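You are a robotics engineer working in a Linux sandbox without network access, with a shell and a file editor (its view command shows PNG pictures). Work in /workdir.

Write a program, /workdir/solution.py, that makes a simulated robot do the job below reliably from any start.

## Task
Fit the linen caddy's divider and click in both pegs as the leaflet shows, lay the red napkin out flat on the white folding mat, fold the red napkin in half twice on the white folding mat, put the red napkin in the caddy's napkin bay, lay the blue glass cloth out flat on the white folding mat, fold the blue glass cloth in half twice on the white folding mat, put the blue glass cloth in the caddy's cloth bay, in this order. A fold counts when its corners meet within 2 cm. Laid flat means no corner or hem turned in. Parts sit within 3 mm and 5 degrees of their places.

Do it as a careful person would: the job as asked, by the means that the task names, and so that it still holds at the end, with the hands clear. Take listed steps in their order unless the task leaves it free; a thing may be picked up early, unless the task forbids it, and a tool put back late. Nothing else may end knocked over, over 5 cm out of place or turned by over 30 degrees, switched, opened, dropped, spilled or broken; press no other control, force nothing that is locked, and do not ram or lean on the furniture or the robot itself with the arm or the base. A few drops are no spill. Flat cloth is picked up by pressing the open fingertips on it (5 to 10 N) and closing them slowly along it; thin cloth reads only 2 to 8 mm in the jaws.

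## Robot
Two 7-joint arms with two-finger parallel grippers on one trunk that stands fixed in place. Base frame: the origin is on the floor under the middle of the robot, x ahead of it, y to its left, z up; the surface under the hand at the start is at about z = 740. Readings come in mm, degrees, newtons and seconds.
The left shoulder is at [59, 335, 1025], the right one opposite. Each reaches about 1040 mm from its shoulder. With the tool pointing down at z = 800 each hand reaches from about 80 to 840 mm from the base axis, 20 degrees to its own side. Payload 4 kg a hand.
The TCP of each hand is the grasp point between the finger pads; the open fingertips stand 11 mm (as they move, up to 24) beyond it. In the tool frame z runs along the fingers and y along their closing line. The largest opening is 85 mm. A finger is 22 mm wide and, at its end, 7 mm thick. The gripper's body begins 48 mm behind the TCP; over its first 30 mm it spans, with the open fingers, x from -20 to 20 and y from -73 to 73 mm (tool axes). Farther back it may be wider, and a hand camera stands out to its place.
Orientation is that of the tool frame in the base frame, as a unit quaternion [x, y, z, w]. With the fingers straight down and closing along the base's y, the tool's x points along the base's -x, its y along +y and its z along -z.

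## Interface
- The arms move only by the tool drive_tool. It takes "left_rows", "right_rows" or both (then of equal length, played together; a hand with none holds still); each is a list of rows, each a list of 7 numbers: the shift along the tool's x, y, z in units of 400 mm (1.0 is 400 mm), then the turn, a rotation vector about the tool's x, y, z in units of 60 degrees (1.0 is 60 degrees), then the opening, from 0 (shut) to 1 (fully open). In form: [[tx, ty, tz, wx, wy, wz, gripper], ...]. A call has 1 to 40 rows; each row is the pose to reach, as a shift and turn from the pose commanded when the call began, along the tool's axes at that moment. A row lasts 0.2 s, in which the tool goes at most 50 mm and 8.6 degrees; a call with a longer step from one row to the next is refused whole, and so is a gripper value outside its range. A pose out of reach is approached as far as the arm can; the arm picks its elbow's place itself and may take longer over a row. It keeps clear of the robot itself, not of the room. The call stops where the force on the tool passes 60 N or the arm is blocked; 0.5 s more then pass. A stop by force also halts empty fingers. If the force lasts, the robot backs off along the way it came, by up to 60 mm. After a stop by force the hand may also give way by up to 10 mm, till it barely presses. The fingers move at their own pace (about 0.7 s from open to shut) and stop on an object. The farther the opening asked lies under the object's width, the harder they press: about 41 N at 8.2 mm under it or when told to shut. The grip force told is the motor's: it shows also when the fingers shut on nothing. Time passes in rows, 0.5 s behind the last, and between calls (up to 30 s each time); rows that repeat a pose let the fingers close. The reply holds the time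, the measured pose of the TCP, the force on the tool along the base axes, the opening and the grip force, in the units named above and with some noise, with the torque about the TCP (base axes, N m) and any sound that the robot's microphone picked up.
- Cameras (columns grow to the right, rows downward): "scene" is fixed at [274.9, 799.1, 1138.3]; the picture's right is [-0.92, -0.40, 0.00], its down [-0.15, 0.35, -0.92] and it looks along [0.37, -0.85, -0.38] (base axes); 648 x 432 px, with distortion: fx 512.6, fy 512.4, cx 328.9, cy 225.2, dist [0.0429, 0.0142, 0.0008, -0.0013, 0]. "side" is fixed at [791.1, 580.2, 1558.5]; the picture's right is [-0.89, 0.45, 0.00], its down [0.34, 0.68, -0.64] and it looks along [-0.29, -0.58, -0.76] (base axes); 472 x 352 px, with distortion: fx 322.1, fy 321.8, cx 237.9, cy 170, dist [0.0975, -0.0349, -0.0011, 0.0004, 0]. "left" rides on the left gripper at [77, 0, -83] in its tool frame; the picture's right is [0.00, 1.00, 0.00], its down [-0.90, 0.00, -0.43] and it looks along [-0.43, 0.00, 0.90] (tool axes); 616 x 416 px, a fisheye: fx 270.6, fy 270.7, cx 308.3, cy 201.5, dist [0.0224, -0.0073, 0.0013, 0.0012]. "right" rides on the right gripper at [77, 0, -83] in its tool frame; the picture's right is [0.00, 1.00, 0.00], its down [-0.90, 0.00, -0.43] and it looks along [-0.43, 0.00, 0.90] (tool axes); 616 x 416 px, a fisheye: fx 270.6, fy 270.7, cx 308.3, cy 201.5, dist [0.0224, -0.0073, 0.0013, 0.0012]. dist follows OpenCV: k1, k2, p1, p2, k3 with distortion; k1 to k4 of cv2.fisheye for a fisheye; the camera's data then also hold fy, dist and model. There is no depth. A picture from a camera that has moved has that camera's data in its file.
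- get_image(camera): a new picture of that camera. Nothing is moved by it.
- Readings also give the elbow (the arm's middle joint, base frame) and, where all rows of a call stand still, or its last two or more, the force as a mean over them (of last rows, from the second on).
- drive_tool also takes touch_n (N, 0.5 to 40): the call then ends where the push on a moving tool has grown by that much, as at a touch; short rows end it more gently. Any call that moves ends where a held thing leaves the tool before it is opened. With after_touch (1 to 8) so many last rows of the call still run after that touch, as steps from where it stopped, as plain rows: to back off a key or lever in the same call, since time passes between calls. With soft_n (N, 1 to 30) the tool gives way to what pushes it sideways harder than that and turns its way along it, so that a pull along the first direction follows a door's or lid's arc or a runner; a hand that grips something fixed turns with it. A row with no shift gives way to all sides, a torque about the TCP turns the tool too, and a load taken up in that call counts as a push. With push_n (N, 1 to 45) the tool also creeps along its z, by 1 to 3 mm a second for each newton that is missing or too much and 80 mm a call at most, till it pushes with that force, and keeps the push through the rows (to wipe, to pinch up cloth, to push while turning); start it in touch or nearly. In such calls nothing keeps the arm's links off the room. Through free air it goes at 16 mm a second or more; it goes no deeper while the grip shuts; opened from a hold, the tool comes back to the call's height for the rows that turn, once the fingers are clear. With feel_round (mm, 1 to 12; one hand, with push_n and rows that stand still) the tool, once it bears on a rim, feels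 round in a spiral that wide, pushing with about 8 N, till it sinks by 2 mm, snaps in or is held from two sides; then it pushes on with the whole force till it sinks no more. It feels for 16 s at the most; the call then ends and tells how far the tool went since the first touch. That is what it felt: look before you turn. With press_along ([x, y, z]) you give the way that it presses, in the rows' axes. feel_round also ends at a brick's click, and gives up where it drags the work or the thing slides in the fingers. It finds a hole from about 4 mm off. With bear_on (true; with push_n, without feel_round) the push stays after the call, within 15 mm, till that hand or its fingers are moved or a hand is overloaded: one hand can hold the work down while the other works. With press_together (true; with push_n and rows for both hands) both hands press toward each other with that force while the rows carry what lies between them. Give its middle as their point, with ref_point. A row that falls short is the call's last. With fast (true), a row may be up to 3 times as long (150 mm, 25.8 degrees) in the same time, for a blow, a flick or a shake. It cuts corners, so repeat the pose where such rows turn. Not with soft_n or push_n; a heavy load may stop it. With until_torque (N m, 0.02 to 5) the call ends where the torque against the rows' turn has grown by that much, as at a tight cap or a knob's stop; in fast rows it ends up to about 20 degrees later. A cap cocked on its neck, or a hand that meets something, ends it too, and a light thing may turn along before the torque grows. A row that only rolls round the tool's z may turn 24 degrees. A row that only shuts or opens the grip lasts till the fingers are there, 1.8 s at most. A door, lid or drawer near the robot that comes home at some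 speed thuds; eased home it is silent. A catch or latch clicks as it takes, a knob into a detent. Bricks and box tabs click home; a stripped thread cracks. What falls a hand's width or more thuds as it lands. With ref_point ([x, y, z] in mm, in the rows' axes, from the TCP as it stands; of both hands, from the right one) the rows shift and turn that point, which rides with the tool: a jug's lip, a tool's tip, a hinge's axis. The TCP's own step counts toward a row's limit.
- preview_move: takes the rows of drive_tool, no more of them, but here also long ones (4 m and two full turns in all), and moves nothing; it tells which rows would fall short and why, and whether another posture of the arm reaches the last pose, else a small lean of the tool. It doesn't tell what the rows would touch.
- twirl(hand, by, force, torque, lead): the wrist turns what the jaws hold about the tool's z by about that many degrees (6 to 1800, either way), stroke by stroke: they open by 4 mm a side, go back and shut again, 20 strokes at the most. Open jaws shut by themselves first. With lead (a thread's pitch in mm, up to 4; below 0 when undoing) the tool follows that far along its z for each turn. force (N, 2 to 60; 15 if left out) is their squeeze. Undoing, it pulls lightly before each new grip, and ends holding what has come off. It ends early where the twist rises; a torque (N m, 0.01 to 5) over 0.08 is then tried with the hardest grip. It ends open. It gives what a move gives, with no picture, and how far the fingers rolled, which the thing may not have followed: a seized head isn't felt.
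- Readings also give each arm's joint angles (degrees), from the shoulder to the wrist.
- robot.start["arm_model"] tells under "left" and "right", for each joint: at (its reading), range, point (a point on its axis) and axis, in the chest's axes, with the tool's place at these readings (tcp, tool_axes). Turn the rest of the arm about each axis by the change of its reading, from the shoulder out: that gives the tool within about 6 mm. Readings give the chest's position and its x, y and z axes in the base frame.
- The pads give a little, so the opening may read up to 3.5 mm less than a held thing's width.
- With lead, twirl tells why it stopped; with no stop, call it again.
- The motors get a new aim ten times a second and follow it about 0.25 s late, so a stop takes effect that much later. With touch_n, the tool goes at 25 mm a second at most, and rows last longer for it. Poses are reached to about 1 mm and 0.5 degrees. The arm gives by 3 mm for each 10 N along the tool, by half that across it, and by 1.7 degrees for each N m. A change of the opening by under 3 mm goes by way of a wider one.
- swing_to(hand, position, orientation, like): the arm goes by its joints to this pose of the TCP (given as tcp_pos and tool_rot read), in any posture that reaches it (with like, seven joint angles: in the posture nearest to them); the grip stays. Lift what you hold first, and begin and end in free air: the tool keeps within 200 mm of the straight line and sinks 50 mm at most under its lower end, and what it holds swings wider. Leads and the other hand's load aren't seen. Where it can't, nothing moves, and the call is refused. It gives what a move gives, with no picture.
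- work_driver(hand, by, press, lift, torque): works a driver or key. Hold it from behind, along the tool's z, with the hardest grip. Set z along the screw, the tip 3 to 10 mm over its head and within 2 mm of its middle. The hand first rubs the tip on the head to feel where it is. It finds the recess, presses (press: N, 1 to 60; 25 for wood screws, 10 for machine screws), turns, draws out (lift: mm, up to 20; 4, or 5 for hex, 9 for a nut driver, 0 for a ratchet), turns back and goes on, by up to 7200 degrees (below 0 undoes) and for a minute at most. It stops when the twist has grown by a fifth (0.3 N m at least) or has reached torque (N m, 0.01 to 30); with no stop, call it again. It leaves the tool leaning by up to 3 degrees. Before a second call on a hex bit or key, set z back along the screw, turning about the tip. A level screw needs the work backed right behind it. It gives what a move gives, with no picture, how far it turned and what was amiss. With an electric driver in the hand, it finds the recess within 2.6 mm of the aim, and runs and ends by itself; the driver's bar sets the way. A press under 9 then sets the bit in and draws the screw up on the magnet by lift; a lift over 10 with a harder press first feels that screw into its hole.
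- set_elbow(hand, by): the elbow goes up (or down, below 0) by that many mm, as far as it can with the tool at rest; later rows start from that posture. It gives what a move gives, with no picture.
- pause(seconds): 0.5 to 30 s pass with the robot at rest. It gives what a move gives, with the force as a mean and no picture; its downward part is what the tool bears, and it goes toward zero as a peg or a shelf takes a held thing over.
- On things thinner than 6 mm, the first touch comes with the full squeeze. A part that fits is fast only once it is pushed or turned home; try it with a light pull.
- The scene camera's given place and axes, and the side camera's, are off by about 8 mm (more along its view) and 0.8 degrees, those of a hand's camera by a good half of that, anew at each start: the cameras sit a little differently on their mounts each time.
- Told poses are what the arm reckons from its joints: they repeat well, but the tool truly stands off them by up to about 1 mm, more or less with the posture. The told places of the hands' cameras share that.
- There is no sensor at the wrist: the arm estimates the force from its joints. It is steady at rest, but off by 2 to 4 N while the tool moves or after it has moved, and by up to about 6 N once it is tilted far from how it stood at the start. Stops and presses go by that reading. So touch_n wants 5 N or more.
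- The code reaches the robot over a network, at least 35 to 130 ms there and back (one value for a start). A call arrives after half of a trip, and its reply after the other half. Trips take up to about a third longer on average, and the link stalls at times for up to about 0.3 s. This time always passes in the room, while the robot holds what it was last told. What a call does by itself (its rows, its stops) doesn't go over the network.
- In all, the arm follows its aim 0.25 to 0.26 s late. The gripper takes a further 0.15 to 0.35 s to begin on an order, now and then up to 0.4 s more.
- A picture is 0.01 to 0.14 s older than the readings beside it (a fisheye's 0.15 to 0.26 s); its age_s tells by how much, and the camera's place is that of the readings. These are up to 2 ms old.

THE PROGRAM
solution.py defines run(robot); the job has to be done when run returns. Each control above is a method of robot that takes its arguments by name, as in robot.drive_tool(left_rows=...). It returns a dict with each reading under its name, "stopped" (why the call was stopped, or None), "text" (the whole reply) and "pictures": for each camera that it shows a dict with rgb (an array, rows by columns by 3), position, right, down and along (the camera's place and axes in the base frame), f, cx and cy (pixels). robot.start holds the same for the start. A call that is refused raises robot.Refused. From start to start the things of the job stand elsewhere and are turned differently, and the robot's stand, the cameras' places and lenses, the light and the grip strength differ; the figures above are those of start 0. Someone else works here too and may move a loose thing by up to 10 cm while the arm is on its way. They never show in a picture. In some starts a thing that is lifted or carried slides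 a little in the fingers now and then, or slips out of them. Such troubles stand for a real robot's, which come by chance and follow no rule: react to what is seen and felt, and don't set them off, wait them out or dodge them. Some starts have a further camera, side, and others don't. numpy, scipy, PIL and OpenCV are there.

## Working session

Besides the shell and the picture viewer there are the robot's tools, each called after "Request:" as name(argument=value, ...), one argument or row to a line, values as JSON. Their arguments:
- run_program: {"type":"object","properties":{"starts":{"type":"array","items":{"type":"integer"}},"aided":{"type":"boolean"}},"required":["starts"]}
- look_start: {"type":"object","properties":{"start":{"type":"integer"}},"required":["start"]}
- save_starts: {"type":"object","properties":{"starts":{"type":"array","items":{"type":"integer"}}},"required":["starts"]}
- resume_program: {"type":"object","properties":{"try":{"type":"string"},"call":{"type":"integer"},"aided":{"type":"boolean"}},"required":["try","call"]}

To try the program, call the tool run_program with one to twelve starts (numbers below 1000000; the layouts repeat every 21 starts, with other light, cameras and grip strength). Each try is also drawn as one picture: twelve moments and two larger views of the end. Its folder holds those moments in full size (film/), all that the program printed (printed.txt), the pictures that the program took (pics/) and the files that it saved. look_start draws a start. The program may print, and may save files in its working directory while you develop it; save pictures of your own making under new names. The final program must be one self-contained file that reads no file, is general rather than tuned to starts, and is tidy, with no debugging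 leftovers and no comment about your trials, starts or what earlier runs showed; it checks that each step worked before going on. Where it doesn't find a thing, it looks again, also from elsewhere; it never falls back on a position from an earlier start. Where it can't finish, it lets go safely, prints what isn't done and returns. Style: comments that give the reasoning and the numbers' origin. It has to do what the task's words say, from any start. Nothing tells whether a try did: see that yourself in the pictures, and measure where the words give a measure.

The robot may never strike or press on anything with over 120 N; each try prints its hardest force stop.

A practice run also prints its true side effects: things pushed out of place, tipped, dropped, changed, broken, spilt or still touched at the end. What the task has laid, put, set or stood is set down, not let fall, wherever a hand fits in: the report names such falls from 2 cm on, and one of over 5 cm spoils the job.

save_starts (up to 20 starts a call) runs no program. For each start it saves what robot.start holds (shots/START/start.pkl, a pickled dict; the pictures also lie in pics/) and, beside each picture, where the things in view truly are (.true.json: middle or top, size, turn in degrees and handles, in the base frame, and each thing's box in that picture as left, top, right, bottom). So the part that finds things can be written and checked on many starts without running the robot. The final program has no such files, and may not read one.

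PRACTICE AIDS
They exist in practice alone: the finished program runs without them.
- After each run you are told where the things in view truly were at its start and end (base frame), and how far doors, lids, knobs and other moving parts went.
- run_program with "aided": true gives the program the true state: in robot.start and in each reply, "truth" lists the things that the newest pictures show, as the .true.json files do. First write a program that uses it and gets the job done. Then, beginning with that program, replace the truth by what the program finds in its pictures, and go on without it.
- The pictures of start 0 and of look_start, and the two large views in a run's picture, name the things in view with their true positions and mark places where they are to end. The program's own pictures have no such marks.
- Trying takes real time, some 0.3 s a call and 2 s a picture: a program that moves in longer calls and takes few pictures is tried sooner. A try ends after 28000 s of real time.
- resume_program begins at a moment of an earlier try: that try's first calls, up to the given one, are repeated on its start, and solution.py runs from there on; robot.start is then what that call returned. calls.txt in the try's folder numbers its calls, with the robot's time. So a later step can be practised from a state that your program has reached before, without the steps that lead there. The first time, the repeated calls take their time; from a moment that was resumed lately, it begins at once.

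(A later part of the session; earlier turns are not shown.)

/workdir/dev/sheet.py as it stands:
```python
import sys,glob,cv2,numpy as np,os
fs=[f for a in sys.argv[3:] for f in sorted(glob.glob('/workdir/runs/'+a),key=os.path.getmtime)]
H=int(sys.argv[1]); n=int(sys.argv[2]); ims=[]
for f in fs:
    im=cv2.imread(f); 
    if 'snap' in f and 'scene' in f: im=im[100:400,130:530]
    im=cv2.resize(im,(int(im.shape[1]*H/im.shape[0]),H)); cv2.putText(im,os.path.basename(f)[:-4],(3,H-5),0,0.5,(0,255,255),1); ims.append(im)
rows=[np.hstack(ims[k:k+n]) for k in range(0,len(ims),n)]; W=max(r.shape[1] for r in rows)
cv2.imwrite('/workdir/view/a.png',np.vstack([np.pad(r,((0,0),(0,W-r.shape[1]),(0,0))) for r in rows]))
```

View /workdir/runs/074_start2906/film/05_115s.png

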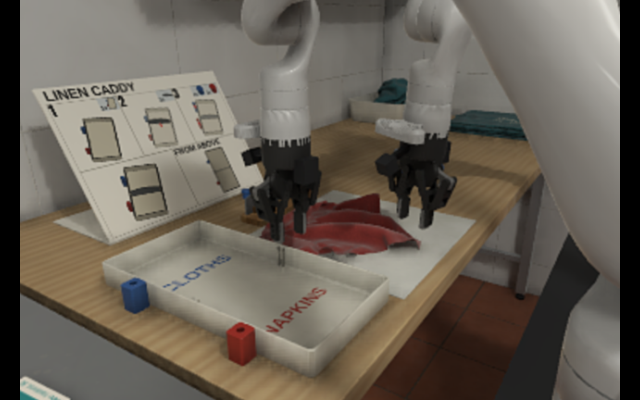

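```bash
cd /workdir; cat src/50_bench.py; for d in runs/074*3020 runs/074*3038; do echo == $d; cat $d/log.txt | grep -v "CHECKPOINT\|LOOK\|^   q \|ways\|share\|elbow" | cut -c1-200 | tail -42; done; tail -20 runs/074*3020/printed.txt
```

```text
# ---------------------------------------------------------------- the workplace

class Bench:
    """The robot, its cameras and what is known of the table."""

    def __init__(self, robot):
        self.bot = Robot(robot)
        self.eyes = Eyes(self.bot)
        self.mat = None  # the middle of its top
        self.mat_axes = None
        self.caddy = None
        self.pegged = []  # the colours of the pegs that are in
        self.holder = []  # as obstacles
        self.overview = []

    def survey(self):
        """Look over the table from three sides with each hand: it shows the things and calibrates the cameras."""
        bot, eyes = self.bot, self.eyes
        posts = {'left': np.array([480.0, 200, 1010]), 'right': np.array([480.0, -230, 1010])}
        for hand in HANDS:
            # The arms may start wound up; a swing brings each into the elbow-up posture.
            if not bot.swing(hand, posts[hand], tool(0, 15)):
                bot.travel({hand: (posts[hand], tool(0, 15), None)})
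        bot.go({h: [(None, None, 0)] for h in HANDS}, rest=3)
        bot.empty = {h: bot.opening(h) for h in HANDS}
        print('empty', bot.empty)  #DEV
        for yaw, lean in ((80, 40), (-80, 40), (0, 15)):
            bot.go({h: [(posts[h], tool(yaw, lean), bot.FULL)] for h in HANDS}, rest=2)
            for hand in HANDS:
                eyes.album[hand].append(eyes.noted(hand, bot.picture(hand)))
        for hand in HANDS:
            eyes.learn_mount(hand, posts[hand])
        taken = eyes.album['left'][-3:] + eyes.album['right'][-3:]
        mat = find_mat([eyes.corrected(cam) for cam in taken[1:4] + taken[5:]])
        if mat is None:
            raise Setback('the mat is not to be seen')
        self.mat, self.mat_axes = mat[:3], turn(UP, mat[3])
        for hand in HANDS:
            eyes.learn_tint(hand, self.mat)
        self.overview = [eyes.corrected(cam) for cam in taken]
        self.caddy = find_caddy(self.overview, self.mat + [0, 200, 0], 450)
        if self.caddy is None:
            self.search_caddy()

    def alone(self, hand):
        """Park the other hand."""
        other = HANDS[hand == 'left']
        if np.linalg.norm(self.bot.place(other) - self.bot.parked(other)[0]) > 20:
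            self.bot.travel({other: self.bot.parked(other)})

    def search_caddy(self, hand='left'):
        self.alone(hand)
        for along, aside in ((0, 380), (200, 380), (-120, 380), (0, 200)):
            target = self.mat + [along, aside, 0]
            found = find_caddy([self.eyes.view(hand, target, 330)], target, 350, self.pegged)
            if found:
                self.caddy = found
                return
        raise Setback("the caddy's sockets are not to be seen")

    def measure_caddy(self, hand='left'):
        """Look straight down on the sockets. Returns the picture."""
        self.alone(hand)
        for _ in range(2):
            target = (self.caddy.socket('red') + self.caddy.socket('blue')) / 2
            cam = self.eyes.view(hand, target, 220, yaws=bearing(self.caddy.x) + np.array([90, -90]), learn=not self.bot.holding(hand))
            found = find_caddy([cam], target, 250, self.pegged)
            if found:
                self.caddy = found
                caddy_probe(self)  #DEV
                return cam
            self.search_caddy(hand)
        raise Setback("the caddy's sockets are not to be seen")

    def obstacles(self):
        return self.caddy.obstacles() + self.holder

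    def on_mat(self, x, y, z=MAT_TOP):
        return at(self.mat + self.mat_axes @ [x, y, 0], z)

    def floor(self, point):
        """The height of what a thing at this place lies on."""
        if np.all(np.abs(self.caddy.local(point)[:2]) < [194, 97]):
            return CADDY_FLOOR
        return MAT_TOP if np.all(np.abs((point - self.mat) @ self.mat_axes)[:2] < MAT_HALF) else TABLE
== runs/074_start3020
sockets 0.47 [486.2 264.3 780. ] [686.2 264.6 780. ] 2
blue (36, 7)
  TRUTH  t=69 [[24, -426, 1], [63, -489, -1], [145, -479, -1], [80, -405, -1]] open 0.23 top 79 d [74, 82, 98, 59, 132, 85]
 MOVE drag [0.77] [('c1', 7, 9, 'z-1')]
  pinched [('r', 'W42', 'lean0', 7.9)]  r:c1[-5, 7, -7]
  TRUTH  t=98 [[96, -182, 3], [117, -138, 14], [-7, 85, 21], [33, 4, 1]] open 0.39 top 35 d [49, 256, 92, 197, 288, 166]
 MOVE pair 0.61 cost 17 [0.95, 0.78] [('c2', 1, 0, 'z21'), ('c1', 21, 9, 'z14')]
  pinched [('l', 'W32', 'lean0', 1.6), ('r', 'W42', 'lean0', 3.2)]  l:c2[-9, 0, 11] r:c1[-8, 0, 7]
 210:0.0(1.6 3.2) 219:-0.3(1.6 3.2) 229:-0.5(1.6 3.2) 239:0.1(1.6 3.2) 249:-0.3(1.6 3.2) 259:-0.6(1.6 3.2) 269:-0.5(1.6 3.2) 279:-0.9(1.6 3.2) 289:0.4(1.6 3.2) 298:2.1(1.6 3.2) 306:5.7(1.6 3.2)  TRUTH
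  lay: held 22 [55.8 15.8] beyond True cost 21 flip False
  TRUTH down  l:c2[-9, 0, 11] r:c1[-2, -1, -3] t=136 [[-92, -196, -1], [116, -148, 6], [113, 153, 16], [-125, 102, 12]] open 0.89 top 26 d [214, 302, 244, 301, 406, 348]
  TRUTH  t=145 [[-91, -196, -1], [115, -146, 1], [134, 150, 5], [-125, 102, 13]] open 0.94 top 21 d [212, 297, 264, 301, 414, 346]
  TRUTH  t=148 [[-91, -196, -1], [115, -146, 1], [134, 150, 5], [-125, 102, 13]] open 0.94 top 21 d [212, 297, 264, 301, 414, 346]
  flat? gaps [ 2.3  1.8 10.3  2. ] waves 17 short 22 area 0.96
  DEFECTS  c0NR(in -10 side -4 z -1 gap 2) c1FR(in 34 side 16 z 1 gap 10) c2FL(in -2 side -8 z 5 gap 2) c3NL(in -3 side -2 z 13 gap 2) d [212, 297, 264, 301] open 0.94
  square_up [[4, 48], [-29, 25], [7, 0], [17, 6]]
   nudge end [('l', 'z1.2', [-5.0, -2.0, 8.0]), ('r', 'z1.8', [-2.0, -5.0, 8.0])]
   nudged [[17, 6], [4, 48]] -> [[-29, 37, 2], [-2, 0, 1], [20, 0, 2], [12, 44, 3]]
  TRUTH  t=168 [[-120, -159, 1], [113, -146, 2], [155, 150, 6], [-113, 147, 14]] open 0.96 top 24 d [234, 299, 269, 307, 415, 371]
  flat? gaps [2.9 1.7 2.9 1.4] waves 18 short 27 area 0.99
  DEFECTS  c0NR(in -9 side -2 z 1 gap 3) c1FR(in 9 side 1 z 2 gap 2) c2FL(in -1 side -9 z 6 gap 3) c3NL(in 0 side -3 z 14 gap 1) d [234, 299, 269, 307] open 0.96
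  square_up [[-8, -7], [31, -5], [-10, 9], [-13, 2]]
  smoothed -23 [('l', 'lean0', 'z-1.0', 71.6, [2.0, -3.0, 9.0]), ('r', 'lean0', 'z-0.8', 71.6, [2.0, 4.0, 6.0])] 
  (left the tool, going on)
  smoothed -22 [('l', 'lean0', 'z-1.3', 71.6, [-2.0, -0.0, 8.0]), ('r', 'lean0', 'z-0.5', 71.6, [-5.0, 4.0, 9.0])] 
  (left the tool, going on)
  TRUTH  t=200 [[-118, -160, 1], [110, -144, 1], [160, 150, 4], [-115, 150, 8]] open 0.97 top 13 d [229, 299, 276, 311, 417, 371]
  flat? gaps [1.5 3.9 1.1 2.6] waves 13 short 11 area 1.00
  DEFECTS  c0NR(in -7 side -4 z 1 gap 2) c1FR(in 25 side 12 z 1 gap 4) c2FL(in -5 side -5 z 4 gap 1) c3NL(in -4 side -2 z 8 gap 3) d [229, 299, 276, 311] open 0.97
  square_up [[-4, -7], [19, -3], [-6, 8], [-9, 2]]
   nudge end [('l', 'z1.4', [7.0, -1.0, 8.0]), ('r', 'z1.8', [-6.0, 2.0, 8.0])]
   nudged [[-9, 2], [19, -3]] -> [[14, 0, 0], [14, -3, 0], [0, -1, 0], [-1, -4, 2]]
  TRUTH  t=215 [[-104, -160, 1], [124, -147, 1], [160, 149, 4], [-116, 146, 10]] open 0.94 top 16 d [229, 299, 277, 307, 407, 380]
  flat? gaps [0.8 1.6 2.1 2. ] waves 13 short 17 area 0.97
  DEFECTS  c0NR(in -6 side -2 z 1 gap 2) c1FR(in 15 side 12 z 1 gap 2) c2FL(in -6 side -2 z 4 gap 2) c3NL(in 0 side 0 z 10 gap 1) d [229, 299, 277, 307] open 0.94
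  square_up [[-1, 5], [-15, -5], [14, -8], [-1, 8]]
   nudge end [('l', 'z1.3', [8.0, 5.0, 10.0]), ('r', 'z1.8', [-5.0, 4.0, 8.0])]
   nudged [[-15, -5], [14, -8]] -> [[4, -5, 0], [8, -3, 0], [0, 0, 0], [3, -7, 0]]
SHORT [('left hand out of reach, approached as far as the arm can', 'row 5 (row 5: the arm would meet the other arm; short by 13.0 mm and 3.0 degrees)')] {'l': [46, 56, -30, 52, 37, 73, 93]}
travel: a pose is out of reach
swing refused it found no way there; nothing moved
SETBACK the right arm finds no way
== runs/074_start3038
  pinched [('r', 'W42', 'lean0', 3.3)]  r:c0[11, -30, -17] r:c3[-35, -5, -16]
  TRUTH  t=90 [[9, -117, 0], [38, 41, 3], [55, 34, 1], [-46, -133, 1]] open 0.3 top 44 d [161, 18, 196, 58, 158, 194]
  TRUTH  t=93 [[9, -117, 0], [38, 41, 3], [55, 34, 1], [-46, -133, 1]] open 0.3 top 44 d [161, 18, 196, 58, 158, 194]
 MOVE pair 0.65 cost 19 [0.95, 0.73] [('c1', -1, 0, 'z3'), ('c3', 82, 55, 'z1')]
  pinched [('l', 'W32', 'lean0', 1.9), ('r', 'W44', 'lean0', 1.9)]  l:c1[-5, 0, 10] l:c2[26, -22, -1] r:c3[-55, -40, -14]
 216:0.0(1.9 1.9) 225:0.2(1.9 1.9) 235:0.0(1.9 1.9) 246:0.4(1.9 1.9) 255:0.8(1.9 1.9) 265:3.7(1.9 1.9)  TRUTH hanging span 258 t=116 [[28, -108, 208], [0, 137, 332], [19, 11, 120], [-43, -109, 292]] o
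  lay: held 12 [19.5 19.5] beyond True cost 13 flip True
  TRUTH down  l:c1[-3, 0, 9] r:c3[22, 57, 11] t=124 [[25, -143, 11], [137, 107, 17], [-71, -19, 9], [85, -136, 35]] open 0.43 top 38 d [274, 244, 197, 65, 157, 250]
  TRUTH  t=136 [[25, -143, 12], [149, 113, 7], [-71, -19, 9], [84, -135, 26]] open 0.44 top 38 d [285, 257, 195, 61, 157, 258]
 MOVE pair 0.69 cost 17 [0.95, 0.8] [('c1', -1, -3, 'z7'), ('c0', -1, 1, 'z12')]
  pinched [('l', 'W32', 'lean0', 1.9), ('r', 'W42', 'lean0', 1.5)]  l:c1[1, 1, 10] r:c0[-4, 0, 10] r:c3[-9, 25, 11]
 223:0.0(1.9 1.5) 233:0.0(1.9 1.5) 243:-0.4(1.9 1.5) 253:-0.2(1.9 1.5) 262:2.2(1.9 1.5) 272:3.8(1.9 1.5)  TRUTH hanging span 266 t=162 [[0, -144, 332], [0, 136, 335], [-2, -37, 164], [41, -52, 305]] o
  lay: held 12 [12.5 12.5] beyond True cost 11 flip True
  TRUTH down  l:c1[2, 0, 10] r:c0[-5, 0, 10] t=170 [[137, -159, 17], [141, 113, 18], [-22, -55, 10], [127, -51, 0]] open 0.34 top 36 d [273, 235, 150, 109, 190, 166]
  TRUTH  t=179 [[165, -159, 5], [154, 114, 10], [-21, -55, 10], [127, -51, 0]] open 0.35 top 35 d [274, 244, 149, 114, 214, 168]
 MOVE pair 0.51 cost 16 [0.95, 0.95] [('c1', -2, 2, 'z10'), ('c2', -2, -3, 'z10')]
  pinched [('l', 'W32', 'lean0', 2.2), ('r', 'W32', 'lean0', 1.5)]  l:c1[-11, 0, 4] r:c2[-4, 0, 9]
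 183:0.0(2.2 1.5) 192:0.9(2.2 1.5) 203:1.8(2.2 1.5) 212:1.7(2.2 1.5) 222:1.5(3.0 1.5) 233:4.2(3.0 1.5)  TRUTH hanging span 226 t=202 [[54, 73, 74], [0, 124, 324], [-1, -117, 335], [34, -92, 67]] open 
  lay: held 12 [52.4 52.4] beyond False cost 11 flip True
  TRUTH down  l:c1[-12, 0, 4] r:c2[-2, 0, 8] t=209 [[-115, 84, 5], [121, 123, 12], [132, -116, 15], [-125, -94, 0]] open 0.7 top 29 d [240, 240, 259, 179, 319, 329]
  TRUTH  t=220 [[-114, 83, 7], [134, 130, 9], [140, -122, 5], [-125, -94, 0]] open 0.74 top 26 d [253, 253, 267, 178, 327, 343]
 MOVE pair 0.71 cost 34 [0.95, 0.77] [('c1', -3, -5, 'z9'), ('c0', 32, -22, 'z7')]
  pinched [('l', 'W32', 'lean0', 1.9), ('r', 'W42', 'lean4', 1.9)]  l:c1[5, -6, -2] r:c0[-25, -16, -10]
 211:0.0(1.9 1.9) 220:0.7(1.9 1.9) 231:0.1(1.9 1.9) 241:0.6(1.9 1.9) 250:0.3(1.9 1.9) 259:2.4(1.9 1.9) 268:4.0(1.9 1.5)  TRUTH hanging span 262 t=248 [[-2, -141, 293], [-7, 133, 325], [-3, 123, 96], [
  lay: held 12 [16.3 16.3] beyond True cost 16 flip True
  TRUTH down  l:c1[2, -8, -1] r:c0[-27, -14, -1] t=256 [[109, -164, 11], [131, 105, 13], [-87, 104, 4], [-35, -143, 21]] open 0.76 top 27 d [270, 219, 253, 146, 333, 299]
  TRUTH  t=266 [[102, -163, 12], [140, 103, 11], [-86, 104, 4], [-35, -144, 21]] open 0.77 top 24 d [269, 227, 254, 139, 328, 304]
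  TRUTH  t=268 [[102, -163, 12], [140, 103, 11], [-86, 104, 4], [-35, -144, 21]] open 0.77 top 24 d [269, 227, 254, 139, 328, 304]
 MOVE pair 0.64 cost 23 [0.95, 0.95] [('c1', 11, 9, 'z11'), ('c2', -2, 4, 'z4')]
  pinched [('l', 'W32', 'lean0', 3.0), ('r', 'W32', 'lean4', 1.5)]  l:c1[8, 0, -1] r:c2[3, 0, -1]
 181:0.0(3.0 1.5) 190:-1.1(3.0 1.5) 201:-0.6(3.0 1.5) 210:-1.3(3.0 1.5) 220:-0.1(3.0 1.5) 230:1.1(3.0 1.5) 238:4.2(3.0 1.5)  TRUTH hanging span 231 t=293 [[49, 86, 58], [-1, 125, 319], [0, -114, 327],
  lay: held 22 [36.8 36.8] beyond False cost 12 flip True
  TRUTH down  l:c1[10, 0, 0] r:c2[3, 0, -1] t=300 [[-123, 91, 1], [120, 121, 7], [132, -114, 9], [-126, -101, 0]] open 0.76 top 33 d [245, 236, 259, 193, 328, 332]
  TRUTH  t=308 [[-123, 91, 1], [133, 126, 11], [151, -123, 8], [-126, -101, 0]] open 0.78 top 33 d [259, 250, 278, 193, 349, 345]
 MOVE pair 0.52 cost 32 [0.95, 0.59] [('c1', 7, -3, 'z11'), ('c0', 17, -14, 'z1')]
  pinched [('l', 'W32', 'lean0', 1.9), ('r', 'W49', 'lean0', 3.0)]  l:c1[4, 0, 11] r:c0[-10, -1, 1]
 213:0.0(1.9 3.0) 223:-0.7(1.9 3.0) 232:0.0(1.9 3.0) 242:-0.4(1.9 3.0) 252:-0.8(1.9 3.0) 262:0.1(1.9 3.0) 272:2.7(1.9 3.0) 279:5.5(1.9 3.0)  TRUTH hanging span 270 t=340 [[0, -147, 320], [-1, 143, 335
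  lay: held 22 [2.3 2.3] beyond True cost 15 flip True
  TRUTH down  l:c1[1, -1, 11] r:c0[-11, -1, 1] t=349 [[125, -158, 8], [133, 126, 21], [-97, 94, 1], [-35, -152, 21]] open 0.78 top 28 d [285, 234, 255, 161, 337, 326]
  TRUTH  t=358 [[123, -166, 4], [127, 116, 30], [-97, 95, 1], [-34, -152, 21]] open 0.79 top 31 d [284, 227, 256, 159, 342, 314]
  TRUTH  t=361 [[123, -166, 4], [127, 116, 30], [-97, 95, 1], [-34, -152, 21]] open 0.79 top 31 d [284, 227, 256, 159, 342, 314]
SETBACK the red cloth won't lie flat
```

```bash
cd /workdir; sed -n 140,368p src/20_motion.py
```

```text
    FULL = 85.0

    def __init__(self, robot):
        self.api = robot
        self.state = dict(robot.start)
        chest = np.array(self.state['chest position'], float)
        self.arm = {h: ArmModel(self.state['arm_model'][h], chest, self.state['chest axes']) for h in HANDS}
        self.asked = {h: min(self.FULL, self.opening(h)) for h in HANDS}
        self.empty = {h: 0.0 for h in HANDS}  # what the jaws read when shut on nothing
        self.snaps = 0  # how many the microphone has picked up

    def place(self, hand):
        return np.array(self.state[hand + '_tcp_pos'], float)

    def axes(self, hand):
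        return Rotation.from_quat(self.state[hand + '_tool_rot']).as_matrix()

    def opening(self, hand):
        return float(self.state[hand + '_opening'])

    def force(self, hand):
        return np.array(self.state[hand + '_contact_force'], float)

    def tips(self, hand):
        return self.place(hand) + TIP * self.axes(hand)[:, 2]

    def holding(self, hand, least=0.45):
        """Cloth that is about to slide out adds 0.7 mm to what empty jaws read, a whole layer 1.5 mm."""
        return self.asked[hand] == 0 and self.opening(hand) > self.empty[hand] + least

    def gap(self, left, right):
        """The room between the two arms at these poses."""
        a, b = self.arm['left'].balls(*left[:2]), self.arm['right'].balls(*right[:2])
        return (length(a[:, None, :3] - b[:, :3]) - a[:, 3:] - b[:, 3]).min()

    def note(self, reply):
        self.state.update(reply)
        self.snaps += 'snap' in str(reply.get('heard'))
        return reply

    def pause(self, seconds):
        return self.note(self.api.pause(seconds=seconds))

    def raise_elbows(self, hands):
        """Turns of the tool swing the elbow out, and then the wrist runs into its limits. True if one had to rise."""
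        sunk = {h: self.arm[h].elbow(self.place(h) - self.arm[h].hand * self.axes(h)[:, 2])[2] - self.state[h + '_elbow'][2] for h in hands}
        for hand in hands:
            if sunk[hand] > 20:
                t0 = self.state['time_s']  #DEV
                self.note(self.api.set_elbow(hand=hand, by=float(sunk[hand])))
                print('   elbow', hand, round(sunk[hand]), 'dt %.1f' % (self.state['time_s'] - t0), np.round(self.state[hand + '_joint angles']).astype(int).tolist())  #DEV
        return max(sunk.values()) > 20

    def picture(self, camera):
        return self.note(self.api.get_image(camera=camera))['pictures'][camera]

    def rows(self, paths):
        """drive_tool's rows for lists of (place, axes, opening), for one hand or both together."""
        rows = {}
        for hand, path in paths.items():
            place, axes = self.place(hand), self.axes(hand)
            rows[hand + '_rows'] = [[*(axes.T @ (p - place) / 400).tolist(),
                                     *(np.degrees(Rotation.from_matrix(axes.T @ r).as_rotvec()) / 60).tolist(),
                                     float(np.clip((width or 0) / self.FULL, 0, 1))] for p, r, width in path]
        return rows

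    def reaches(self, paths):
        """Whether the robot itself finds that these poses can be passed in turn."""
        reply = self.api.preview_move(**self.rows(paths))
        if 'every row is in reach' not in reply['text']: print('  PREVIEW', reply['text'][:260].replace('\n', ' | '))  #DEV
        return 'every row is in reach' in reply['text']

    def drive(self, paths, **options):
        reply = self.note(self.api.drive_tool(**self.rows(paths), **options))
        self.asked.update({hand: path[-1][2] for hand, path in paths.items()})
        reply['short'] = any('out of reach' in key for key in reply)
        if reply['short']: print('SHORT', [(k, v) for k, v in reply.items() if 'out of reach' in k], {h[0]: np.round(reply[h + '_joint angles']).astype(int).tolist() for h in paths})  #DEV
        return reply

    @staticmethod
    def between(start, goal, count, arm=None):
        """Rows from one pose to the next. The yaw goes the short way, or as the last joint of `arm` allows."""
        (yaw0, lean0), (yaw1, lean1) = yaw_and_lean(start[1]), yaw_and_lean(goal[1])
        if arm is None or abs(wrap(yaw1 - yaw0)) < 30:
            yaw1 = yaw0 + wrap(yaw1 - yaw0)
        else:
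            yaw0, yaw1 = arm.unwound(yaw0, start[0]), arm.unwound(yaw1, goal[0])
        return [(start[0] + (goal[0] - start[0]) * s, leaning(yaw0 + (yaw1 - yaw0) * s, lean0 + (lean1 - lean0) * s),
                 goal[2]) for s in np.arange(1, count + 1) / count]

    @staticmethod
    def longest_row(start, rows, step):
        """The longest of these rows as a share of what a row may be (8.6 degrees, less a margin)."""
        return max(max(np.linalg.norm(b[0] - a[0]) / step, np.degrees(Rotation.from_matrix(a[1].T @ b[1]).magnitude()) / 8.2)
                   for a, b in zip([start] + rows, rows))

    def go(self, ways, step=45.0, rest=0, **options):
        """Move through waypoints (place, axes, opening) on straight lines; None keeps a value.

        Two hands pass their waypoints together. `rest` rows stand still at the end."""
        now = {h: self.pose(h) for h in ways}
        legs = []
        for leg in zip(*ways.values()):
            now = {h: tuple(old if new is None else new for old, new in zip(now[h], point))
                   for h, point in zip(ways, leg)}
            legs.append(now)
        raised = False
        while True:
            now = first = {h: self.pose(h) for h in ways}
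            rows = []
            for index, goals in enumerate(legs):
                count = 1
                while True:
                    part = {h: self.between(now[h], goals[h], count) for h in ways}
                    excess = max(self.longest_row(now[h], part[h], step) for h in ways)
                    if excess <= 1:
                        break
                    count = int(np.ceil(count * excess))
                rows += [(index, {h: part[h][k] for h in ways}) for k in range(count)]
                now = goals
            rows += rows[-1:] * rest
            # A call has 40 rows at most, and a turn vector is unique only below 180 degrees.
            count = next((k for k, (_, row) in enumerate(rows[:40]) if any(
                Rotation.from_matrix(first[h][1].T @ row[h][1]).magnitude() > np.radians(170) for h in ways)), 40)
            held = [h for h in HANDS if self.holding(h)]
            reply = self.drive({h: [row[h] for _, row in rows[:count]] for h in ways}, **options)
            if 'left the tool' in (reply['stopped'] or ''):
                # Cloth that only brushed the fingers ends a call too, so it is the jaws that tell.
                self.drive({h: [self.pose(h)] * 3 for h in held or ways})
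                if any(self.asked[h] == 0 and not self.holding(h) for h in held):
                    raise Setback('it slid from the fingers')
                print('  (left the tool, going on)')  #DEV
            elif reply['stopped'] and 'touch_n' not in options:
                raise Setback(reply['stopped'])
            elif reply['short'] and any(length(self.place(h) - legs[-1][h][0]) > 6 for h in ways):
                if raised or not self.raise_elbows(ways):
                    raise Unreached('a pose is out of reach')
                raised = True
            elif count >= len(rows) or reply['stopped'] or reply['short']:
                return reply
            reached = min(range(len(rows[:count])), key=lambda k: sum(
                length(rows[k][1][h][0] - self.place(h)) + 100 * np.linalg.norm(rows[k][1][h][1] - self.axes(h)) for h in ways))
            legs = legs[rows[min(reached + 1, len(rows) - 1)][0]:]

    def move(self, hand, place=None, axes=None, opening=None, **options):
        place = None if place is None else np.asarray(place, float)
        return self.go({hand: [(place, axes, opening)]}, **options)

    def pose(self, hand):
        return self.place(hand), self.axes(hand), self.asked[hand]

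    def route(self, hand, goal, level):
        """Waypoints up to a level, across and down to a goal, leaned as little as the arm's reach demands."""
        arm, start = self.arm[hand], self.pose(hand)
        goal = tuple(old if new is None else new for old, new in zip(start, goal))
        first, last = ((at(place, max(place[2], level)), axes, opening) for place, axes, opening in (start, goal))
        return [(place, arm.eased([place], axes), opening)
                for place, axes, opening in [first] + self.between(first, last, 5, arm)] + [goal]

    def travel(self, goals, rest=0, level=880.0):
        """Take hands to poses (place, axes, opening) over the top of everything on the table."""
        routes = {h: self.route(h, goal, level) for h, goal in goals.items()}
        orders = [[tuple(routes)]] + [[HANDS[:1], HANDS[1:]], [HANDS[1:], HANDS[:1]]] * (len(routes) == 2)

        def room(order):
            now, least = {h: self.pose(h) for h in HANDS}, 35
            for hands, k in itertools.product(order, range(7)):
                now.update({h: routes[h][k] for h in hands})
                least = min(least, self.gap(now['left'], now['right']))
            return least

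        try:
            if any(self.wound(h) for h in routes):
                raise Unreached('an arm is wound up')
            for hands in max(orders, key=room):
                self.go({h: routes[h] for h in hands}, rest=rest)
            return
        except Setback as trouble:
            print('travel:', trouble)  #DEV
            if not isinstance(trouble, Unreached):
                raise
        # The straight way leads past a joint's end or the other arm, so each arm goes by its joints.
        for hand, route in routes.items():
            if self.place(hand)[2] < level:
                self.drive({hand: [(self.place(hand) + rise * UP, *self.pose(hand)[1:]) for rise in (40, 80, 120)]})
        for hand, route in routes.items():
            if not self.swing(hand, at(route[-2][0], max(route[-2][0][2], level + 60)), route[-2][1]):
                raise Setback('the %s arm finds no way' % hand)
        self.go({h: route[-1:] for h, route in routes.items()}, rest=rest)

    def wound(self, hand):
        """Whether the shoulder or the wrist has flipped over, which leaves their joints little room."""
        return np.abs(self.state[hand + '_joint angles'])[[0, 2, 4]].max() > 125

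    def parked(self, hand):
        """A pose out to the hand's own side, clear of everything that the other arm does."""
        side = 1 if hand == 'left' else -1
        return np.array([470.0, side * 530, 960]), tool(side * 20, 10), None

    def viewing(self, hand, target, height, yaws=None, back=0.0):
        """A pose whose camera looks at a target from `height`, from as little behind it as the arm allows."""
        arm = self.arm[hand]
        way = bearing(arm.outward(target))
        options = []
        for yaw in way + np.arange(-90, 91, 30) if yaws is None else yaws:
            for behind in back + np.arange(0, 1.1 * height, 20):
                # At a lean of 17 degrees, straight down lies in the middle of the picture's free part.
                axes = tool(yaw, 17 + np.degrees(np.arctan2(behind, height)))
                place = target + height * UP - behind * heading(yaw) - axes @ CAMERA
                options.append((min(arm.slack(place, axes), 20) - 0.05 * behind - 0.02 * abs(wrap(yaw - way)), place, axes))
        return (*max(options, key=lambda option: option[0])[1:], None if self.holding(hand) else self.FULL)

    def push(self, hand, force, **options):
        """Push straight down from where the hand is."""
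        return self.drive({hand: [self.pose(hand)] * 3}, push_n=force,
                          press_along=(self.axes(hand).T @ -UP).tolist(), **options)

    def swing(self, hand, place, axes):
        """Go by the joints into the elbow-up posture; False if the robot finds no way."""
        try:
            self.note(self.api.swing_to(hand=hand, position=[float(v) for v in place],
                                        orientation=Rotation.from_matrix(axes).as_quat().tolist(),
                                        like=self.arm[hand].posture(np.asarray(place, float), axes).tolist()))
        except self.api.Refused as e:
            print('swing refused', e)  #DEV
            return False
        return True
```

```bash
cd /workdir; cat src/85_fold.py src/88_stow.py; cat dev/e74.py
```

```text
# ---------------------------------------------------------------- folding
# A corner is named by its `ways`: the outward directions of its two edges, the fold's direction first.

def corner_of(outline, ways):
    """Where the outermost edges within 32 mm of a corner would meet."""
    corner = outline.box[np.argmax(outline.box @ sum(ways))]
    for _ in range(3):
        local = (outline.rim - corner) @ np.transpose(ways)
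        corner = corner + sum(way * max(local[(np.abs(local[:, 1 - k] + 16) < 16) & (np.abs(local[:, k]) < 70), k], default=0)
                              for k, way in enumerate(ways))
    return corner


def corner_grip(bench, outline, ways, width, pitch):
    """A pinch on a corner, along its diagonal."""
    corner, inward = corner_of(outline, ways), -unit(sum(ways))
    near = outline.rim[length(np.cross(outline.rim - corner, inward)) < 11]
    return edge_grip(bench, corner + min((near - corner) @ inward, default=0) * inward, inward, width, 9, width * np.radians(pitch))


def peeling_course(bench, grip, roll):
    """A pinch on two layers, and a lift that bares the mat below them. Only upright does it catch the lower one."""
    return [pinch_station(bench, grip._replace(care=0.6)),
            Station([at(anchor(grip) + 30 * grip.inward, MAT_TOP + 40)], grip.inward, -8, 0.29, 0, roll)]


def peel(bench, colour, hand, grip, poses):
    """Carry out a peeling course. Returns what pinch() does, or None if a layer stayed behind and the other was laid back."""
    bot = bench.bot
    deeper = pinch(bench, {hand: grip}, poses, P['press2'])
    bot.go({hand: poses[hand][1:2]}, step=25, rest=2)
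    below = grip.edge + grid(np.arange(12, 29, 2), np.arange(-4, 5, 2)) @ np.array([grip.inward, np.cross(UP, grip.inward)])
    cam = bench.eyes.look(hand)
    seen = shown(cam, colour, below)
    print('  left behind? %.2f of %d' % ((seen > 0.5).mean(), np.isfinite(seen).sum()), (seen.reshape(9, 5) > 0.5).sum(1), in_jaws(bench, [hand]))  #DEV
    cv2.imwrite('behind%03d.jpg' % bot.state['time_s'], cam['rgb'][..., ::-1])  #DEV
    if (seen > 0.5).mean() < 0.3:
        return deeper
    place, axes, _ = poses[hand][0]
    place = place + (grip.sweep - grip.width / 2 + deeper[hand]) * grip.inward
    bot.go({hand: [(place + 20 * UP + 10 * grip.inward, axes, None), (place + 7 * UP, axes, None)]}, step=25, rest=1)
    release(bench, {hand: -grip.inward}, wipe=10)
    return None


def folding_course(grip, end, way, roll):
    """From above a pinch over to `end`, where the corner points along `way`."""
    start, swing = at(anchor(grip), MAT_TOP), wrap(bearing(way) - bearing(grip.inward))
    # The arc stays a tenth inside the half circle about the crease, so the lower half isn't lifted.
    return [Station([start + (end - start) * s + np.sin(np.pi * s) ** 0.8 * 0.45 * length(end - start) * UP],
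                    turn(UP, s * swing) @ grip.inward, 20 * s * s - 3, 0.29, 0, roll)
            for s in np.arange(1, 8) / 8] + [release_station(end, way, 20, wipe=10)._replace(roll=roll * (abs(roll) > 12) / 2)]


def halved(outline, way):
    """The outline that a fold along this way should leave. The crease takes 15 mm."""
    side = np.cross(UP, way)
    ring = [corner_of(outline, (way, sign * side)) for sign in (1, -1)]
    ring += [(corner_of(outline, (way, sign * side)) + corner_of(outline, (-way, sign * side))) / 2 + 7 * way for sign in (-1, 1)]
    return Outline(np.concatenate([np.linspace(ring[k - 1], ring[k], 100, endpoint=False) for k in range(4)]), True)


def fold_options(bench, outline, way, side, second, wider=0):
    """The ways to share a fold between the hands, as (cost, grips, poses, ways at the end).

    The first grip is the one toward `side`, which for the second fold is the open side."""
    sides = np.outer((1, -1), side)
    pinches, spares, (ahead, aside) = P['second'] if second else P['first']
    grips = [corner_grip(bench, outline, (-way, each), width + more, pitch) for each, (width, pitch), more in zip(sides, pinches, (wider, 0))]
    ways = unit(way + sides)
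    # What lies outside the inner finger is tucked up in the jaws, and comes down again when they open.
    tucks = [grip.width - grip.outside - spare for grip, spare in zip(grips, spares)]
    ends = np.array([corner_of(outline, (way, each)) for each in sides]) - np.array(tucks)[:, None] * ways + ahead * way + aside * side
    # The cloth between the hands doesn't stretch.
    excess = unit(ends[1] - ends[0]) * max(length(ends[1] - ends[0]) - length(anchor(grips[1]) - anchor(grips[0])) - 8, 0)
    ends += np.outer((0, -1) if second else (0.5, -0.5), excess)
    options = []
    # Half a cloth apart, the hands are too wide to stand upright, so they roll away from each other.
    for roll, room in ((12, 28), (22, 22), (32, 16)) if second else ((0, 28),):
        rolls = roll * np.cross(way, sides)[:, 2]
        courses = [[pinch_station(bench, grip)] + folding_course(grip, at(end, MAT_TOP + (P['level2'] if second else P['level1'])), along, rolled)
                   for grip, end, along, rolled in zip(grips, ends, ways, rolls)]
        if second:
            # The open corner is taken first. Beside the crease one layer brings the other along, so that hand may lean.
            peeling = peeling_course(bench, grips[0], rolls[0] + 6 * np.sign(rolls[0]))
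            courses[0][:2] = peeling + peeling[1:]
            courses[1][0] = courses[1][0]._replace(care=0.03)
        for hands in itertools.permutations(HANDS):
            taken = dict(zip(hands, grips))
            if (taken['left'].edge - taken['right'].edge)[1] > -60:
                cost, poses = plan(bench, dict(zip(hands, courses)), facing_away(taken) if second else None, room=room)
                if second and poses:
                    place, axes, _ = poses[hands[1]][0]
                    poses[hands[1]].insert(0, (place - 70 * side + 25 * UP, axes, None))
                # A fold needs the whole sweep, to catch every layer and to keep the cloth in its place.
                options.append((cost + 28 - room + 30 * sum(grip.sweep < grip.width for grip in grips), taken, poses, dict(zip(hands, ways))))
        if min(option[0] for option in options) < 70:
            break
    return options


def fold(bench, colour, outline, way, side, second, wider=0):
    """Carry two corners over to the other two. The result is False if a layer stayed behind and nothing was folded."""
    bot, options = bench.bot, fold_options(bench, outline, way, side, second, wider)
    print('  fold options', [(np.round(o[0]).item(), ''.join(h[0] for h in o[1])) for o in options], round(bearing(way)))  #DEV
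    _, grips, poses, ways = first_in_reach(bench, options, 300)
    mark(bench, 'fold', list(grips.values()), [g.sweep for g in grips.values()])  #DEV
    layers(bench, grips, way)  #DEV
    if second:
        one, other = grips
        deeper = peel(bench, colour, one, grips[one], poses)
        if deeper is None:
            return False
        deeper.update(pinch(bench, {other: grips[other]}, {other: poses[other][1:]}))
    else:
        deeper = pinch(bench, grips, poses)
    bot.go({h: [(place - deeper[h] * ways[h], axes, None) for place, axes, _ in poses[h][1 + second:]] for h in grips}, step=25, rest=1)
    print('  over pitch %s lean %s' % ([round(np.degrees(np.arcsin(-bot.axes(h)[:, 2] @ ways[h]))) for h in grips], [round(lean_of(bot.axes(h))) for h in grips]), in_jaws(bench, grips))  #DEV
    stack(bench, 'held')  #DEV
    release(bench, ways, wipe=10)
    stack(bench, 'laid')  #DEV
    return True


def fold_ways(bench, outline):
    """The directions of the two folds that the arms find easiest."""
    x, y = bench.mat_axes.T[:2]
    best = np.inf, (-x, y)
    for first, second in itertools.product((-x, x), (-y, y)):
        costs = [min(option[0] for option in options) for options in (
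            fold_options(bench, outline, first, second, False), fold_options(bench, halved(outline, first), second, first, True))]
        # After a second fold toward the right, the crease faces the caddy and the cloth needn't be turned round.
        cost = sum(costs) + 25 * (second @ y > 0)
        print('   ways', round(bearing(first)), round(bearing(second)), np.round(costs).tolist())  #DEV
        if cost < best[0]:
            best = cost, (first, second)
        if cost < 70:
            break
    return best[1]


def turn_down(bench, corners, layers):
    """Smooth the tips of some corners, given as (place, ways), of a cloth with so many layers."""
    smooth(bench, [(corner - 64 * unit(sum(ways)), unit(sum(ways))) for corner, ways in corners], layers)


def edges_at(cam, colour, corner, ways):
    """How far out each of a corner's two edges lies, along its last 45 mm."""
    steps = np.arange(-60, 30, 0.5)
    patch = np.nan_to_num(shown(cam, colour, corner + steps[:, None, None] * ways[0] + steps[:, None] * ways[1]), nan=1) > 0.5
    patch = cv2.morphologyEx(patch.astype(np.uint8), cv2.MORPH_CLOSE, cv2.getStructuringElement(cv2.MORPH_ELLIPSE, (25, 25)))
    return np.array([each[steps > -25][:, (steps > -45) & (steps < -5)].sum(0) / 2 - 25 for each in (patch, patch.T)])


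def draw_out(bench, colour, corner, ways, short):
    """Draw the upper layers out at a corner, along those of its ways where they may be short.

    The layers look alike, but the outline starts to follow the finger when the upper ones get there."""
    bot, point, outward = bench.bot, at(corner - 48 * ways[0] - 40 * ways[1], MAT_TOP + 3), unit(sum(ways))
    options = []
    for hand, veer in itertools.product(HANDS, (0, -45, 45, -90, 90)):
        # The camera stands over the corner.
        station = Station([point, point + 30 * outward], turn(UP, veer - 90) @ outward, 0, 0.6, 2, 0, 0.02)
        cost, poses = plan(bench, {hand: [station]}, {hand: (1,)})
        options.append((cost + 0.003 * veer ** 2, hand, poses[hand][0][1], veer))
    cost, hand, axes, veer = min(options, key=lambda option: option[0])
    place, before = touching(point, axes), None
    approach(bench, {hand: (place, axes)})
    bot.drive({hand: [(place + rise * UP, axes, 0) for rise in (16, 7, 7, 7, 7)]}, push_n=P['drawF'])
    for _ in range(9):
        cam = bench.eyes.look(hand)
        edges = edges_at(cam, colour, corner, ways)
        before = edges if before is None else before
        grown = ndimage.median_filter(edges - before, (1, 15)).max(1)
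        short = short & (grown < 2)
        stack(bench, 'draw %s%d %s z%.1f grown %s' % (hand[0], veer, ((bot.place(hand) - place) @ np.transpose(ways)).round(), (bot.place(hand) - place)[2], grown))  #DEV
        cv2.imwrite('draw%04d.jpg' % (10 * bot.state['time_s']), cam['rgb'][..., ::-1])  #DEV
        if not short.any():
            break
        bot.drive({hand: [(bot.place(hand) + step * short @ np.array(ways), axes, 0) for step in (2, 3.5, 3.5)]}, push_n=P['drawF'])
    lift_off(bench, [hand])
    stack(bench, 'drawn')  #DEV


def overhangs(bench, colour, bases, tag):
    """The outline, and how far it has grown past the lower layer's corners, given as (place, ways), along each of their ways."""
    outline = see_cloth(bench, colour, np.mean([base - 70 * sum(ways) for base, ways in bases], 0))
    report(bench, tag, outline)  #DEV
    overs = np.array([np.array(ways) @ (corner_of(outline, ways) - base) for base, ways in bases])
    print('   overs', overs.round().tolist())  #DEV
    return outline, overs


def align(bench, colour, bases):
    """Bring the upper half's corners over the lower half's. Returns the outline and the most that it still sticks out."""
    outline, overs = overhangs(bench, colour, bases, 'ONCE')
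    for _ in range(2):
        # What the upper half sticks out at one end, it falls short at the other. The first end may stick out a little.
        aside = np.maximum(overs[:, 1] - (5, 2), 0) @ [ways[1] for _, ways in bases]
        # Pushed toward the crease, the cloth springs back by about 4 mm.
        shifts = [-aside - over[0] * (over[0] > 9) * ways[0] for over, (_, ways) in zip(overs, bases)]
        if length(np.array(shifts)).max() < 4:
            break
        nudge(bench, [(at(corner_of(outline, ways) - 34 * sum(ways), MAT_TOP), shift) for (_, ways), shift in zip(bases, shifts)
                      if length(shift) > 4], bases[0][1][0], P['drawF'])
        outline, overs = overhangs(bench, colour, bases, 'ONCE')
    if overs[:, 0].min() < 4:
        for (base, ways), over in zip(bases, overs):
            if over[0] < 4:
                draw_out(bench, colour, base, ways, np.array([True, False]))
        outline, overs = overhangs(bench, colour, bases, 'ONCE')
    return outline, overs.max()


def fold_twice(bench, colour, outline):
    """Returns the folded cloth's outline and the ways of its open corner."""
    first, second = fold_ways(bench, outline)
    bases = [(corner_of(outline, ways), ways) for ways in ((first, second), (first, -second))]
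    fold(bench, colour, outline, first, second, False)
    for attempt in range(3):
        turn_down(bench, bases[attempt > 0:], 2)
        stack(bench, 'smoothed')  #DEV
        outline, apart = align(bench, colour, bases)
        checkpoint(bench, 'once')  #DEV
        if apart > 25 or outline.area > 0.6 * CLOTH_SIDES[colour].prod():
            raise Setback("the corners of the first fold don't meet")
        ways = second, first
        base = corner_of(outline, ways)
        if fold(bench, colour, outline, second, first, True, 9 * attempt):
            break
    else:
        raise Setback('the fingers catch only one layer')
    turn_down(bench, [(base, ways)], 4)
    outline, (over,) = overhangs(bench, colour, [(base, ways)], 'TWICE')
    if np.any(over > (13, 9)):
        nudge(bench, [(at(base - 30 * sum(ways), MAT_TOP + 3), -((over - 2) * (over > (13, 9))) @ np.array(ways))], ways[0], P['drawF'])
        outline, (over,) = overhangs(bench, colour, [(base, ways)], 'TWICE')
    if np.any(over < 4):
        draw_out(bench, colour, base, ways, over < 4)
        outline, (over,) = overhangs(bench, colour, [(base, ways)], 'TWICE')
    return outline, ways


# ---------------------------------------------------------------- into the bay

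HEM = 21.0  # so much of a pinched crease stands upright in the jaws


def crease_grip(bench, outline, ways):
    """A wide pinch on the last crease, which holds all four layers."""
    ends = [corner_of(outline, (-ways[0], sign * ways[1])) for sign in (1, -1)]
    along = unit(ends[1] - ends[0])
    point, inward = 0.55 * ends[0] + 0.45 * ends[1], np.cross(UP, along) * np.sign(np.cross(UP, along) @ ways[0])
    offsets = outline.rim - point
    # The outer finger has to clear whatever sticks out most across its width.
    near = (np.abs(offsets @ along) < 12) & (length(offsets) < 40)
    return edge_grip(bench, point + min(offsets[near] @ inward, default=0) * inward, inward, 50, 7, 5)._replace(care=0.05)


def stowing_course(bench, colour, grip, hang, aside):
    """Lift the folded cloth by its last crease, and draw it over the bay's near wall so that it trails flat.

    `hang` is its length below the fingertips."""
    caddy, start = bench.caddy, at(anchor(grip), MAT_TOP)
    # Stations are told along the pinch's inward way, which points back from the way that the cloth goes.
    swing, bay = wrap(bearing(-caddy.y) - bearing(grip.inward)), caddy.bay(colour) + aside * caddy.x
    above = bay - 150 * caddy.y + (hang + 30) * UP
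    lifted = start + 45 * grip.inward + (hang + 30) * UP
    course = [pinch_station(bench, grip), Station([start + 12 * grip.inward + 70 * UP], grip.inward, -20, 0.29)]
    course += [Station([lifted + share * (above - lifted)], turn(UP, share * swing) @ grip.inward, -15, 0.29) for share in (0, 0.33, 0.67, 1)]
    # The crease stands 21 mm tall in the jaws, and it should fall 10 mm short of the far wall.
    end = BAY_HALF - 10 - HEM - 3
    return course + [Station([bay + along * caddy.y + rise * UP], -caddy.y, -pitch, 0.6, opening)
                     for along, rise, pitch, opening in ((-110, hang + 8, 15, 0), (-40, hang - 15, 15, 0), (10, 65, 15, 0), (end, 35, 8, 0), (end, 13, 8, 16))]


def stow(bench, colour, outline, ways):
    """Put the folded cloth in its bay. Returns the ways of its open corner there."""
    bot, caddy = bench.bot, bench.caddy
    grip, depth = crease_grip(bench, outline, ways), np.ptp(outline.rim @ ways[0])
    side = caddy.x * np.sign(np.cross(ways[0], ways[1])[2])
    aside = (grip.edge - outline.middle) @ ways[1] * (side @ caddy.x)
    options = []
    for hand in HANDS:
        cost, poses = plan(bench, {hand: stowing_course(bench, colour, grip, depth - 20, aside)})
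        options.append((cost, {hand: grip}, poses))
    print('  stow options', [round(o[0]) for o in options], 'aside %.0f' % aside)  #DEV
    _, grips, poses = first_in_reach(bench, options)
    mark(bench, 'stow', [grip], [grip.sweep])  #DEV
    hand, = grips
    pinch(bench, grips, poses, 8)
    bot.go({hand: poses[hand][1:6]}, step=28, rest=4)
    stack(bench, 'hanging')  #DEV
    bot.go({hand: poses[hand][6:]}, step=20, rest=2)
    stack(bench, 'down')  #DEV
    bot.drive({hand: [(bot.place(hand) - back * bot.axes(hand)[:, 2], bot.axes(hand), 16) for back in (0, 0.3, 0, 0.3, 4, 12, 24, 40, 70)]})
    return -caddy.y, side
import traceback
def setup(robot):
    bench=Bench(robot); bench.survey(); bot=bench.bot
    allt={x['name']:x for x in list(robot.start['truth'])+list(bench.bot.state['truth'])}
    t=allt.get('parts holder') or allt['caddy divider']; c=np.array(t['centre']); a=heading(t['yaw'])
    if t['name']!='parts holder': c=c-[17,0,0]
    bench.holder=[(c-75*a,c+75*a,35,HOLDER_TOP),(c+[17,0,0]-94*a,c+[17,0,0]+94*a,12,804)]
    for n,x in allt.items():
        if 'peg' in n:
            p=np.array(x['centre'])
            if np.all(np.abs(p-bench.mat)[:2]<205):
                h='left' if p[1]>bench.mat[1] else 'right'; bench.alone(h)
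                place,axes=bot.arm[h].easy(at(p,748),0,TIP)
                bot.travel({h:(place+45*UP,axes,60)}); bot.go({h:[(place,axes,60),(place,axes,0)]},rest=3)
                try: bot.travel({h:(*bot.arm[h].easy(np.array([bench.mat[0]-80,bench.mat[1]+480 if h=='left' else -720,790]),0,TIP),None)})
                except Setback: pass
                bot.go({h:[(None,None,60)]},rest=1); bot.move(h,bot.place(h)+80*UP)
            else: MASKS.append(p)
    return bench
def rest_of(bench, colour, outline):
    outline, ways = fold_twice(bench, colour, outline)
    stow(bench, colour, outline, ways); stack(bench, 'free')
    outline = see_cloth(bench, colour, bench.caddy.bay(colour)); report(bench, 'STOWED', outline)
def run(robot):
    bench = setup(robot); k = START() // 21
    colour = 'blue' if k % 2 else 'red'; bench.colour = colour
    if colour == 'blue': P['drag_x'] = 90
    peel_ = ((41, 5), (50, 4.5), (36, 7))[k % 3]
    P.update(until=340, drawF=7.5, first=(((40, 4), (40, 4)), (6, 6), (-12, 2)), second=((peel_, (40, 3)), (4, 1), (-11, -4)))
    print(colour, peel_)
    try:
        outline = lay_flat(bench, colour, bench.on_mat(0, -350)); checkpoint(bench, 'flat'); cs(bench, 'FLAT')
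        rest_of(bench, colour, outline)
    except Setback as e: print('SETBACK', e)
    except Exception: print(traceback.format_exc())
```

```bash
cd /workdir; python3 dev/sheet.py 250 6 '074*3038/look*.jpg' '074*2882/look*.jpg'; sed -n '/FLAT/,$p' runs/074*2882/log.txt | grep -v "CHECKPOINT\|^   q \|ways\|share\|elbow\| draw" | cut -c1-200 | head -40
```

```text
  FLAT t304 [[162, 112, 5], [149, -151, 19], [-156, -157, 1], [-134, 103, 1]] top 19 d [263, 305, 260, 296, 416, 380] open 0.98
  fold options [(23.0, 'lr')] 0
 MOVE fold [40, 40] [('c3', 9, 0, 'z1'), ('c2', -3, 1, 'z1')]
  pinched [('l', 'W40', 'lean0', 2.4), ('r', 'W40', 'lean-7', 1.7)]  l:c3[-1, 1, -1] r:c2[1, 1, -1]
  over pitch [20, 20] lean [11, -8]  l:c3[0, 1, -1] l:c0[9, -33, 5] r:c2[1, 0, -2] r:c1[-6, -21, 15]
   held t338 l(ahead -30 in 19 z 10/5) r(ahead -21 in 16 z 9/19)
   laid t342 l(ahead -31 in 17 z 11/5) r(ahead -6 in 9 z 14/19)
  smoothed 52 [('l', 'lean28', 'z-3.7', 71.5, [-4.0, -2.0, 7.0]), ('r', 'lean0', 'z-1.5', 70.8, [-4.0, 1.0, 8.0])] 
   smoothed t355 l(ahead 10 in -17 z 36/3) r(ahead 15 in 10 z 10/19)
LOOK 11 blue area 0.36 box [150. 309.] whole False
  TRUTH  t=361 [[173, 153, 3], [80, -4, 1], [136, 140, 9], [74, 371, 16]] open 0.37 top 60 d [183, 155, 239, 239, 39, 376]
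LOOK 12 blue area 0.40 box [152.  379.2] whole True
  TRUTH  t=364 [[173, 153, 3], [80, -4, 1], [136, 140, 9], [74, 371, 16]] open 0.37 top 60 d [183, 155, 239, 239, 39, 376]
ONCE t=364 sides [152, 379, 152, 379] l(ahead -100 in -218 z 16/3) r(ahead 55 in 145 z 9/1) top 60
   overs [[-74.0, 267.0], [35.0, -178.0]]
   nudge end [('l', 'z8.8', [-1.0, -1.0, 1.0])]
   nudged [[-1, -262]] -> [[1, -4, -1], [-3, 6, 0], [0, -7, -2], [9, -268, 25]]
   nudge end [('r', 'z-2.3', [0.0, 3.0, 7.0])]
   nudged [[-36, -262]] -> [[0, 0, 0], [0, 0, 0], [0, 0, 0], [0, 0, 0]]
LOOK 13 blue area 0.22 box [157.6 162. ] whole True
  TRUTH  t=396 [[174, 149, 2], [77, 1, 1], [136, 133, 7], [83, 103, 41]] open 0.21 top 41 d [176, 144, 69, 109, 41, 109]
ONCE t=396 sides [157, 167, 161, 156] l(ahead -91 in 46 z 41/2) r(ahead 58 in 132 z 7/1) top 41
   overs [[8.0, 66.0], [-10.0, -200.0]]
   nudge end [('r', 'z2.7', [-1.0, 4.0, 8.0])]
   nudged [[0, -61]] -> [[2, -28, -3], [-1, -1, 0], [1, -5, -6], [12, -32, 8]]
   nudge end [('r', 'z3.7', [1.0, 4.0, 8.0])]
   nudged [[0, -61]] -> [[0, -7, 4], [4, -3, 0], [0, 0, 0], [6, -56, -12]]
LOOK 14 blue area 0.22 box [153.4 158.8] whole True
  TRUTH  t=418 [[176, 125, 4], [80, -2, 1], [137, 129, 1], [102, 18, 35]] open 0.21 top 40 d [160, 143, 121, 133, 39, 45]
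ONCE t=418 sides [175, 139, 129, 160] l(ahead -73 in 107 z 35/4) r(ahead 56 in 132 z 1/1) top 40
   overs [[13.0, 21.0], [-12.0, -143.0]]
LOOK 15 blue area 0.22 box [153.5 158.2] whole True
  TRUTH  t=432 [[176, 125, 4], [80, -2, 1], [137, 129, 1], [102, 18, 35]] open 0.21 top 40 d [160, 143, 121, 133, 39, 45]
ONCE t=432 sides [176, 139, 131, 158] l(ahead -73 in 107 z 35/4) r(ahead 56 in 132 z 1/1) top 40
   overs [[13.0, 21.0], [-12.0, -143.0]]
  fold options [(inf, 'lr'), (inf, 'rl'), (inf, 'lr'), (inf, 'rl'), (inf, 'lr'), (inf, 'rl')] 90
SETBACK the arms would not reach
```

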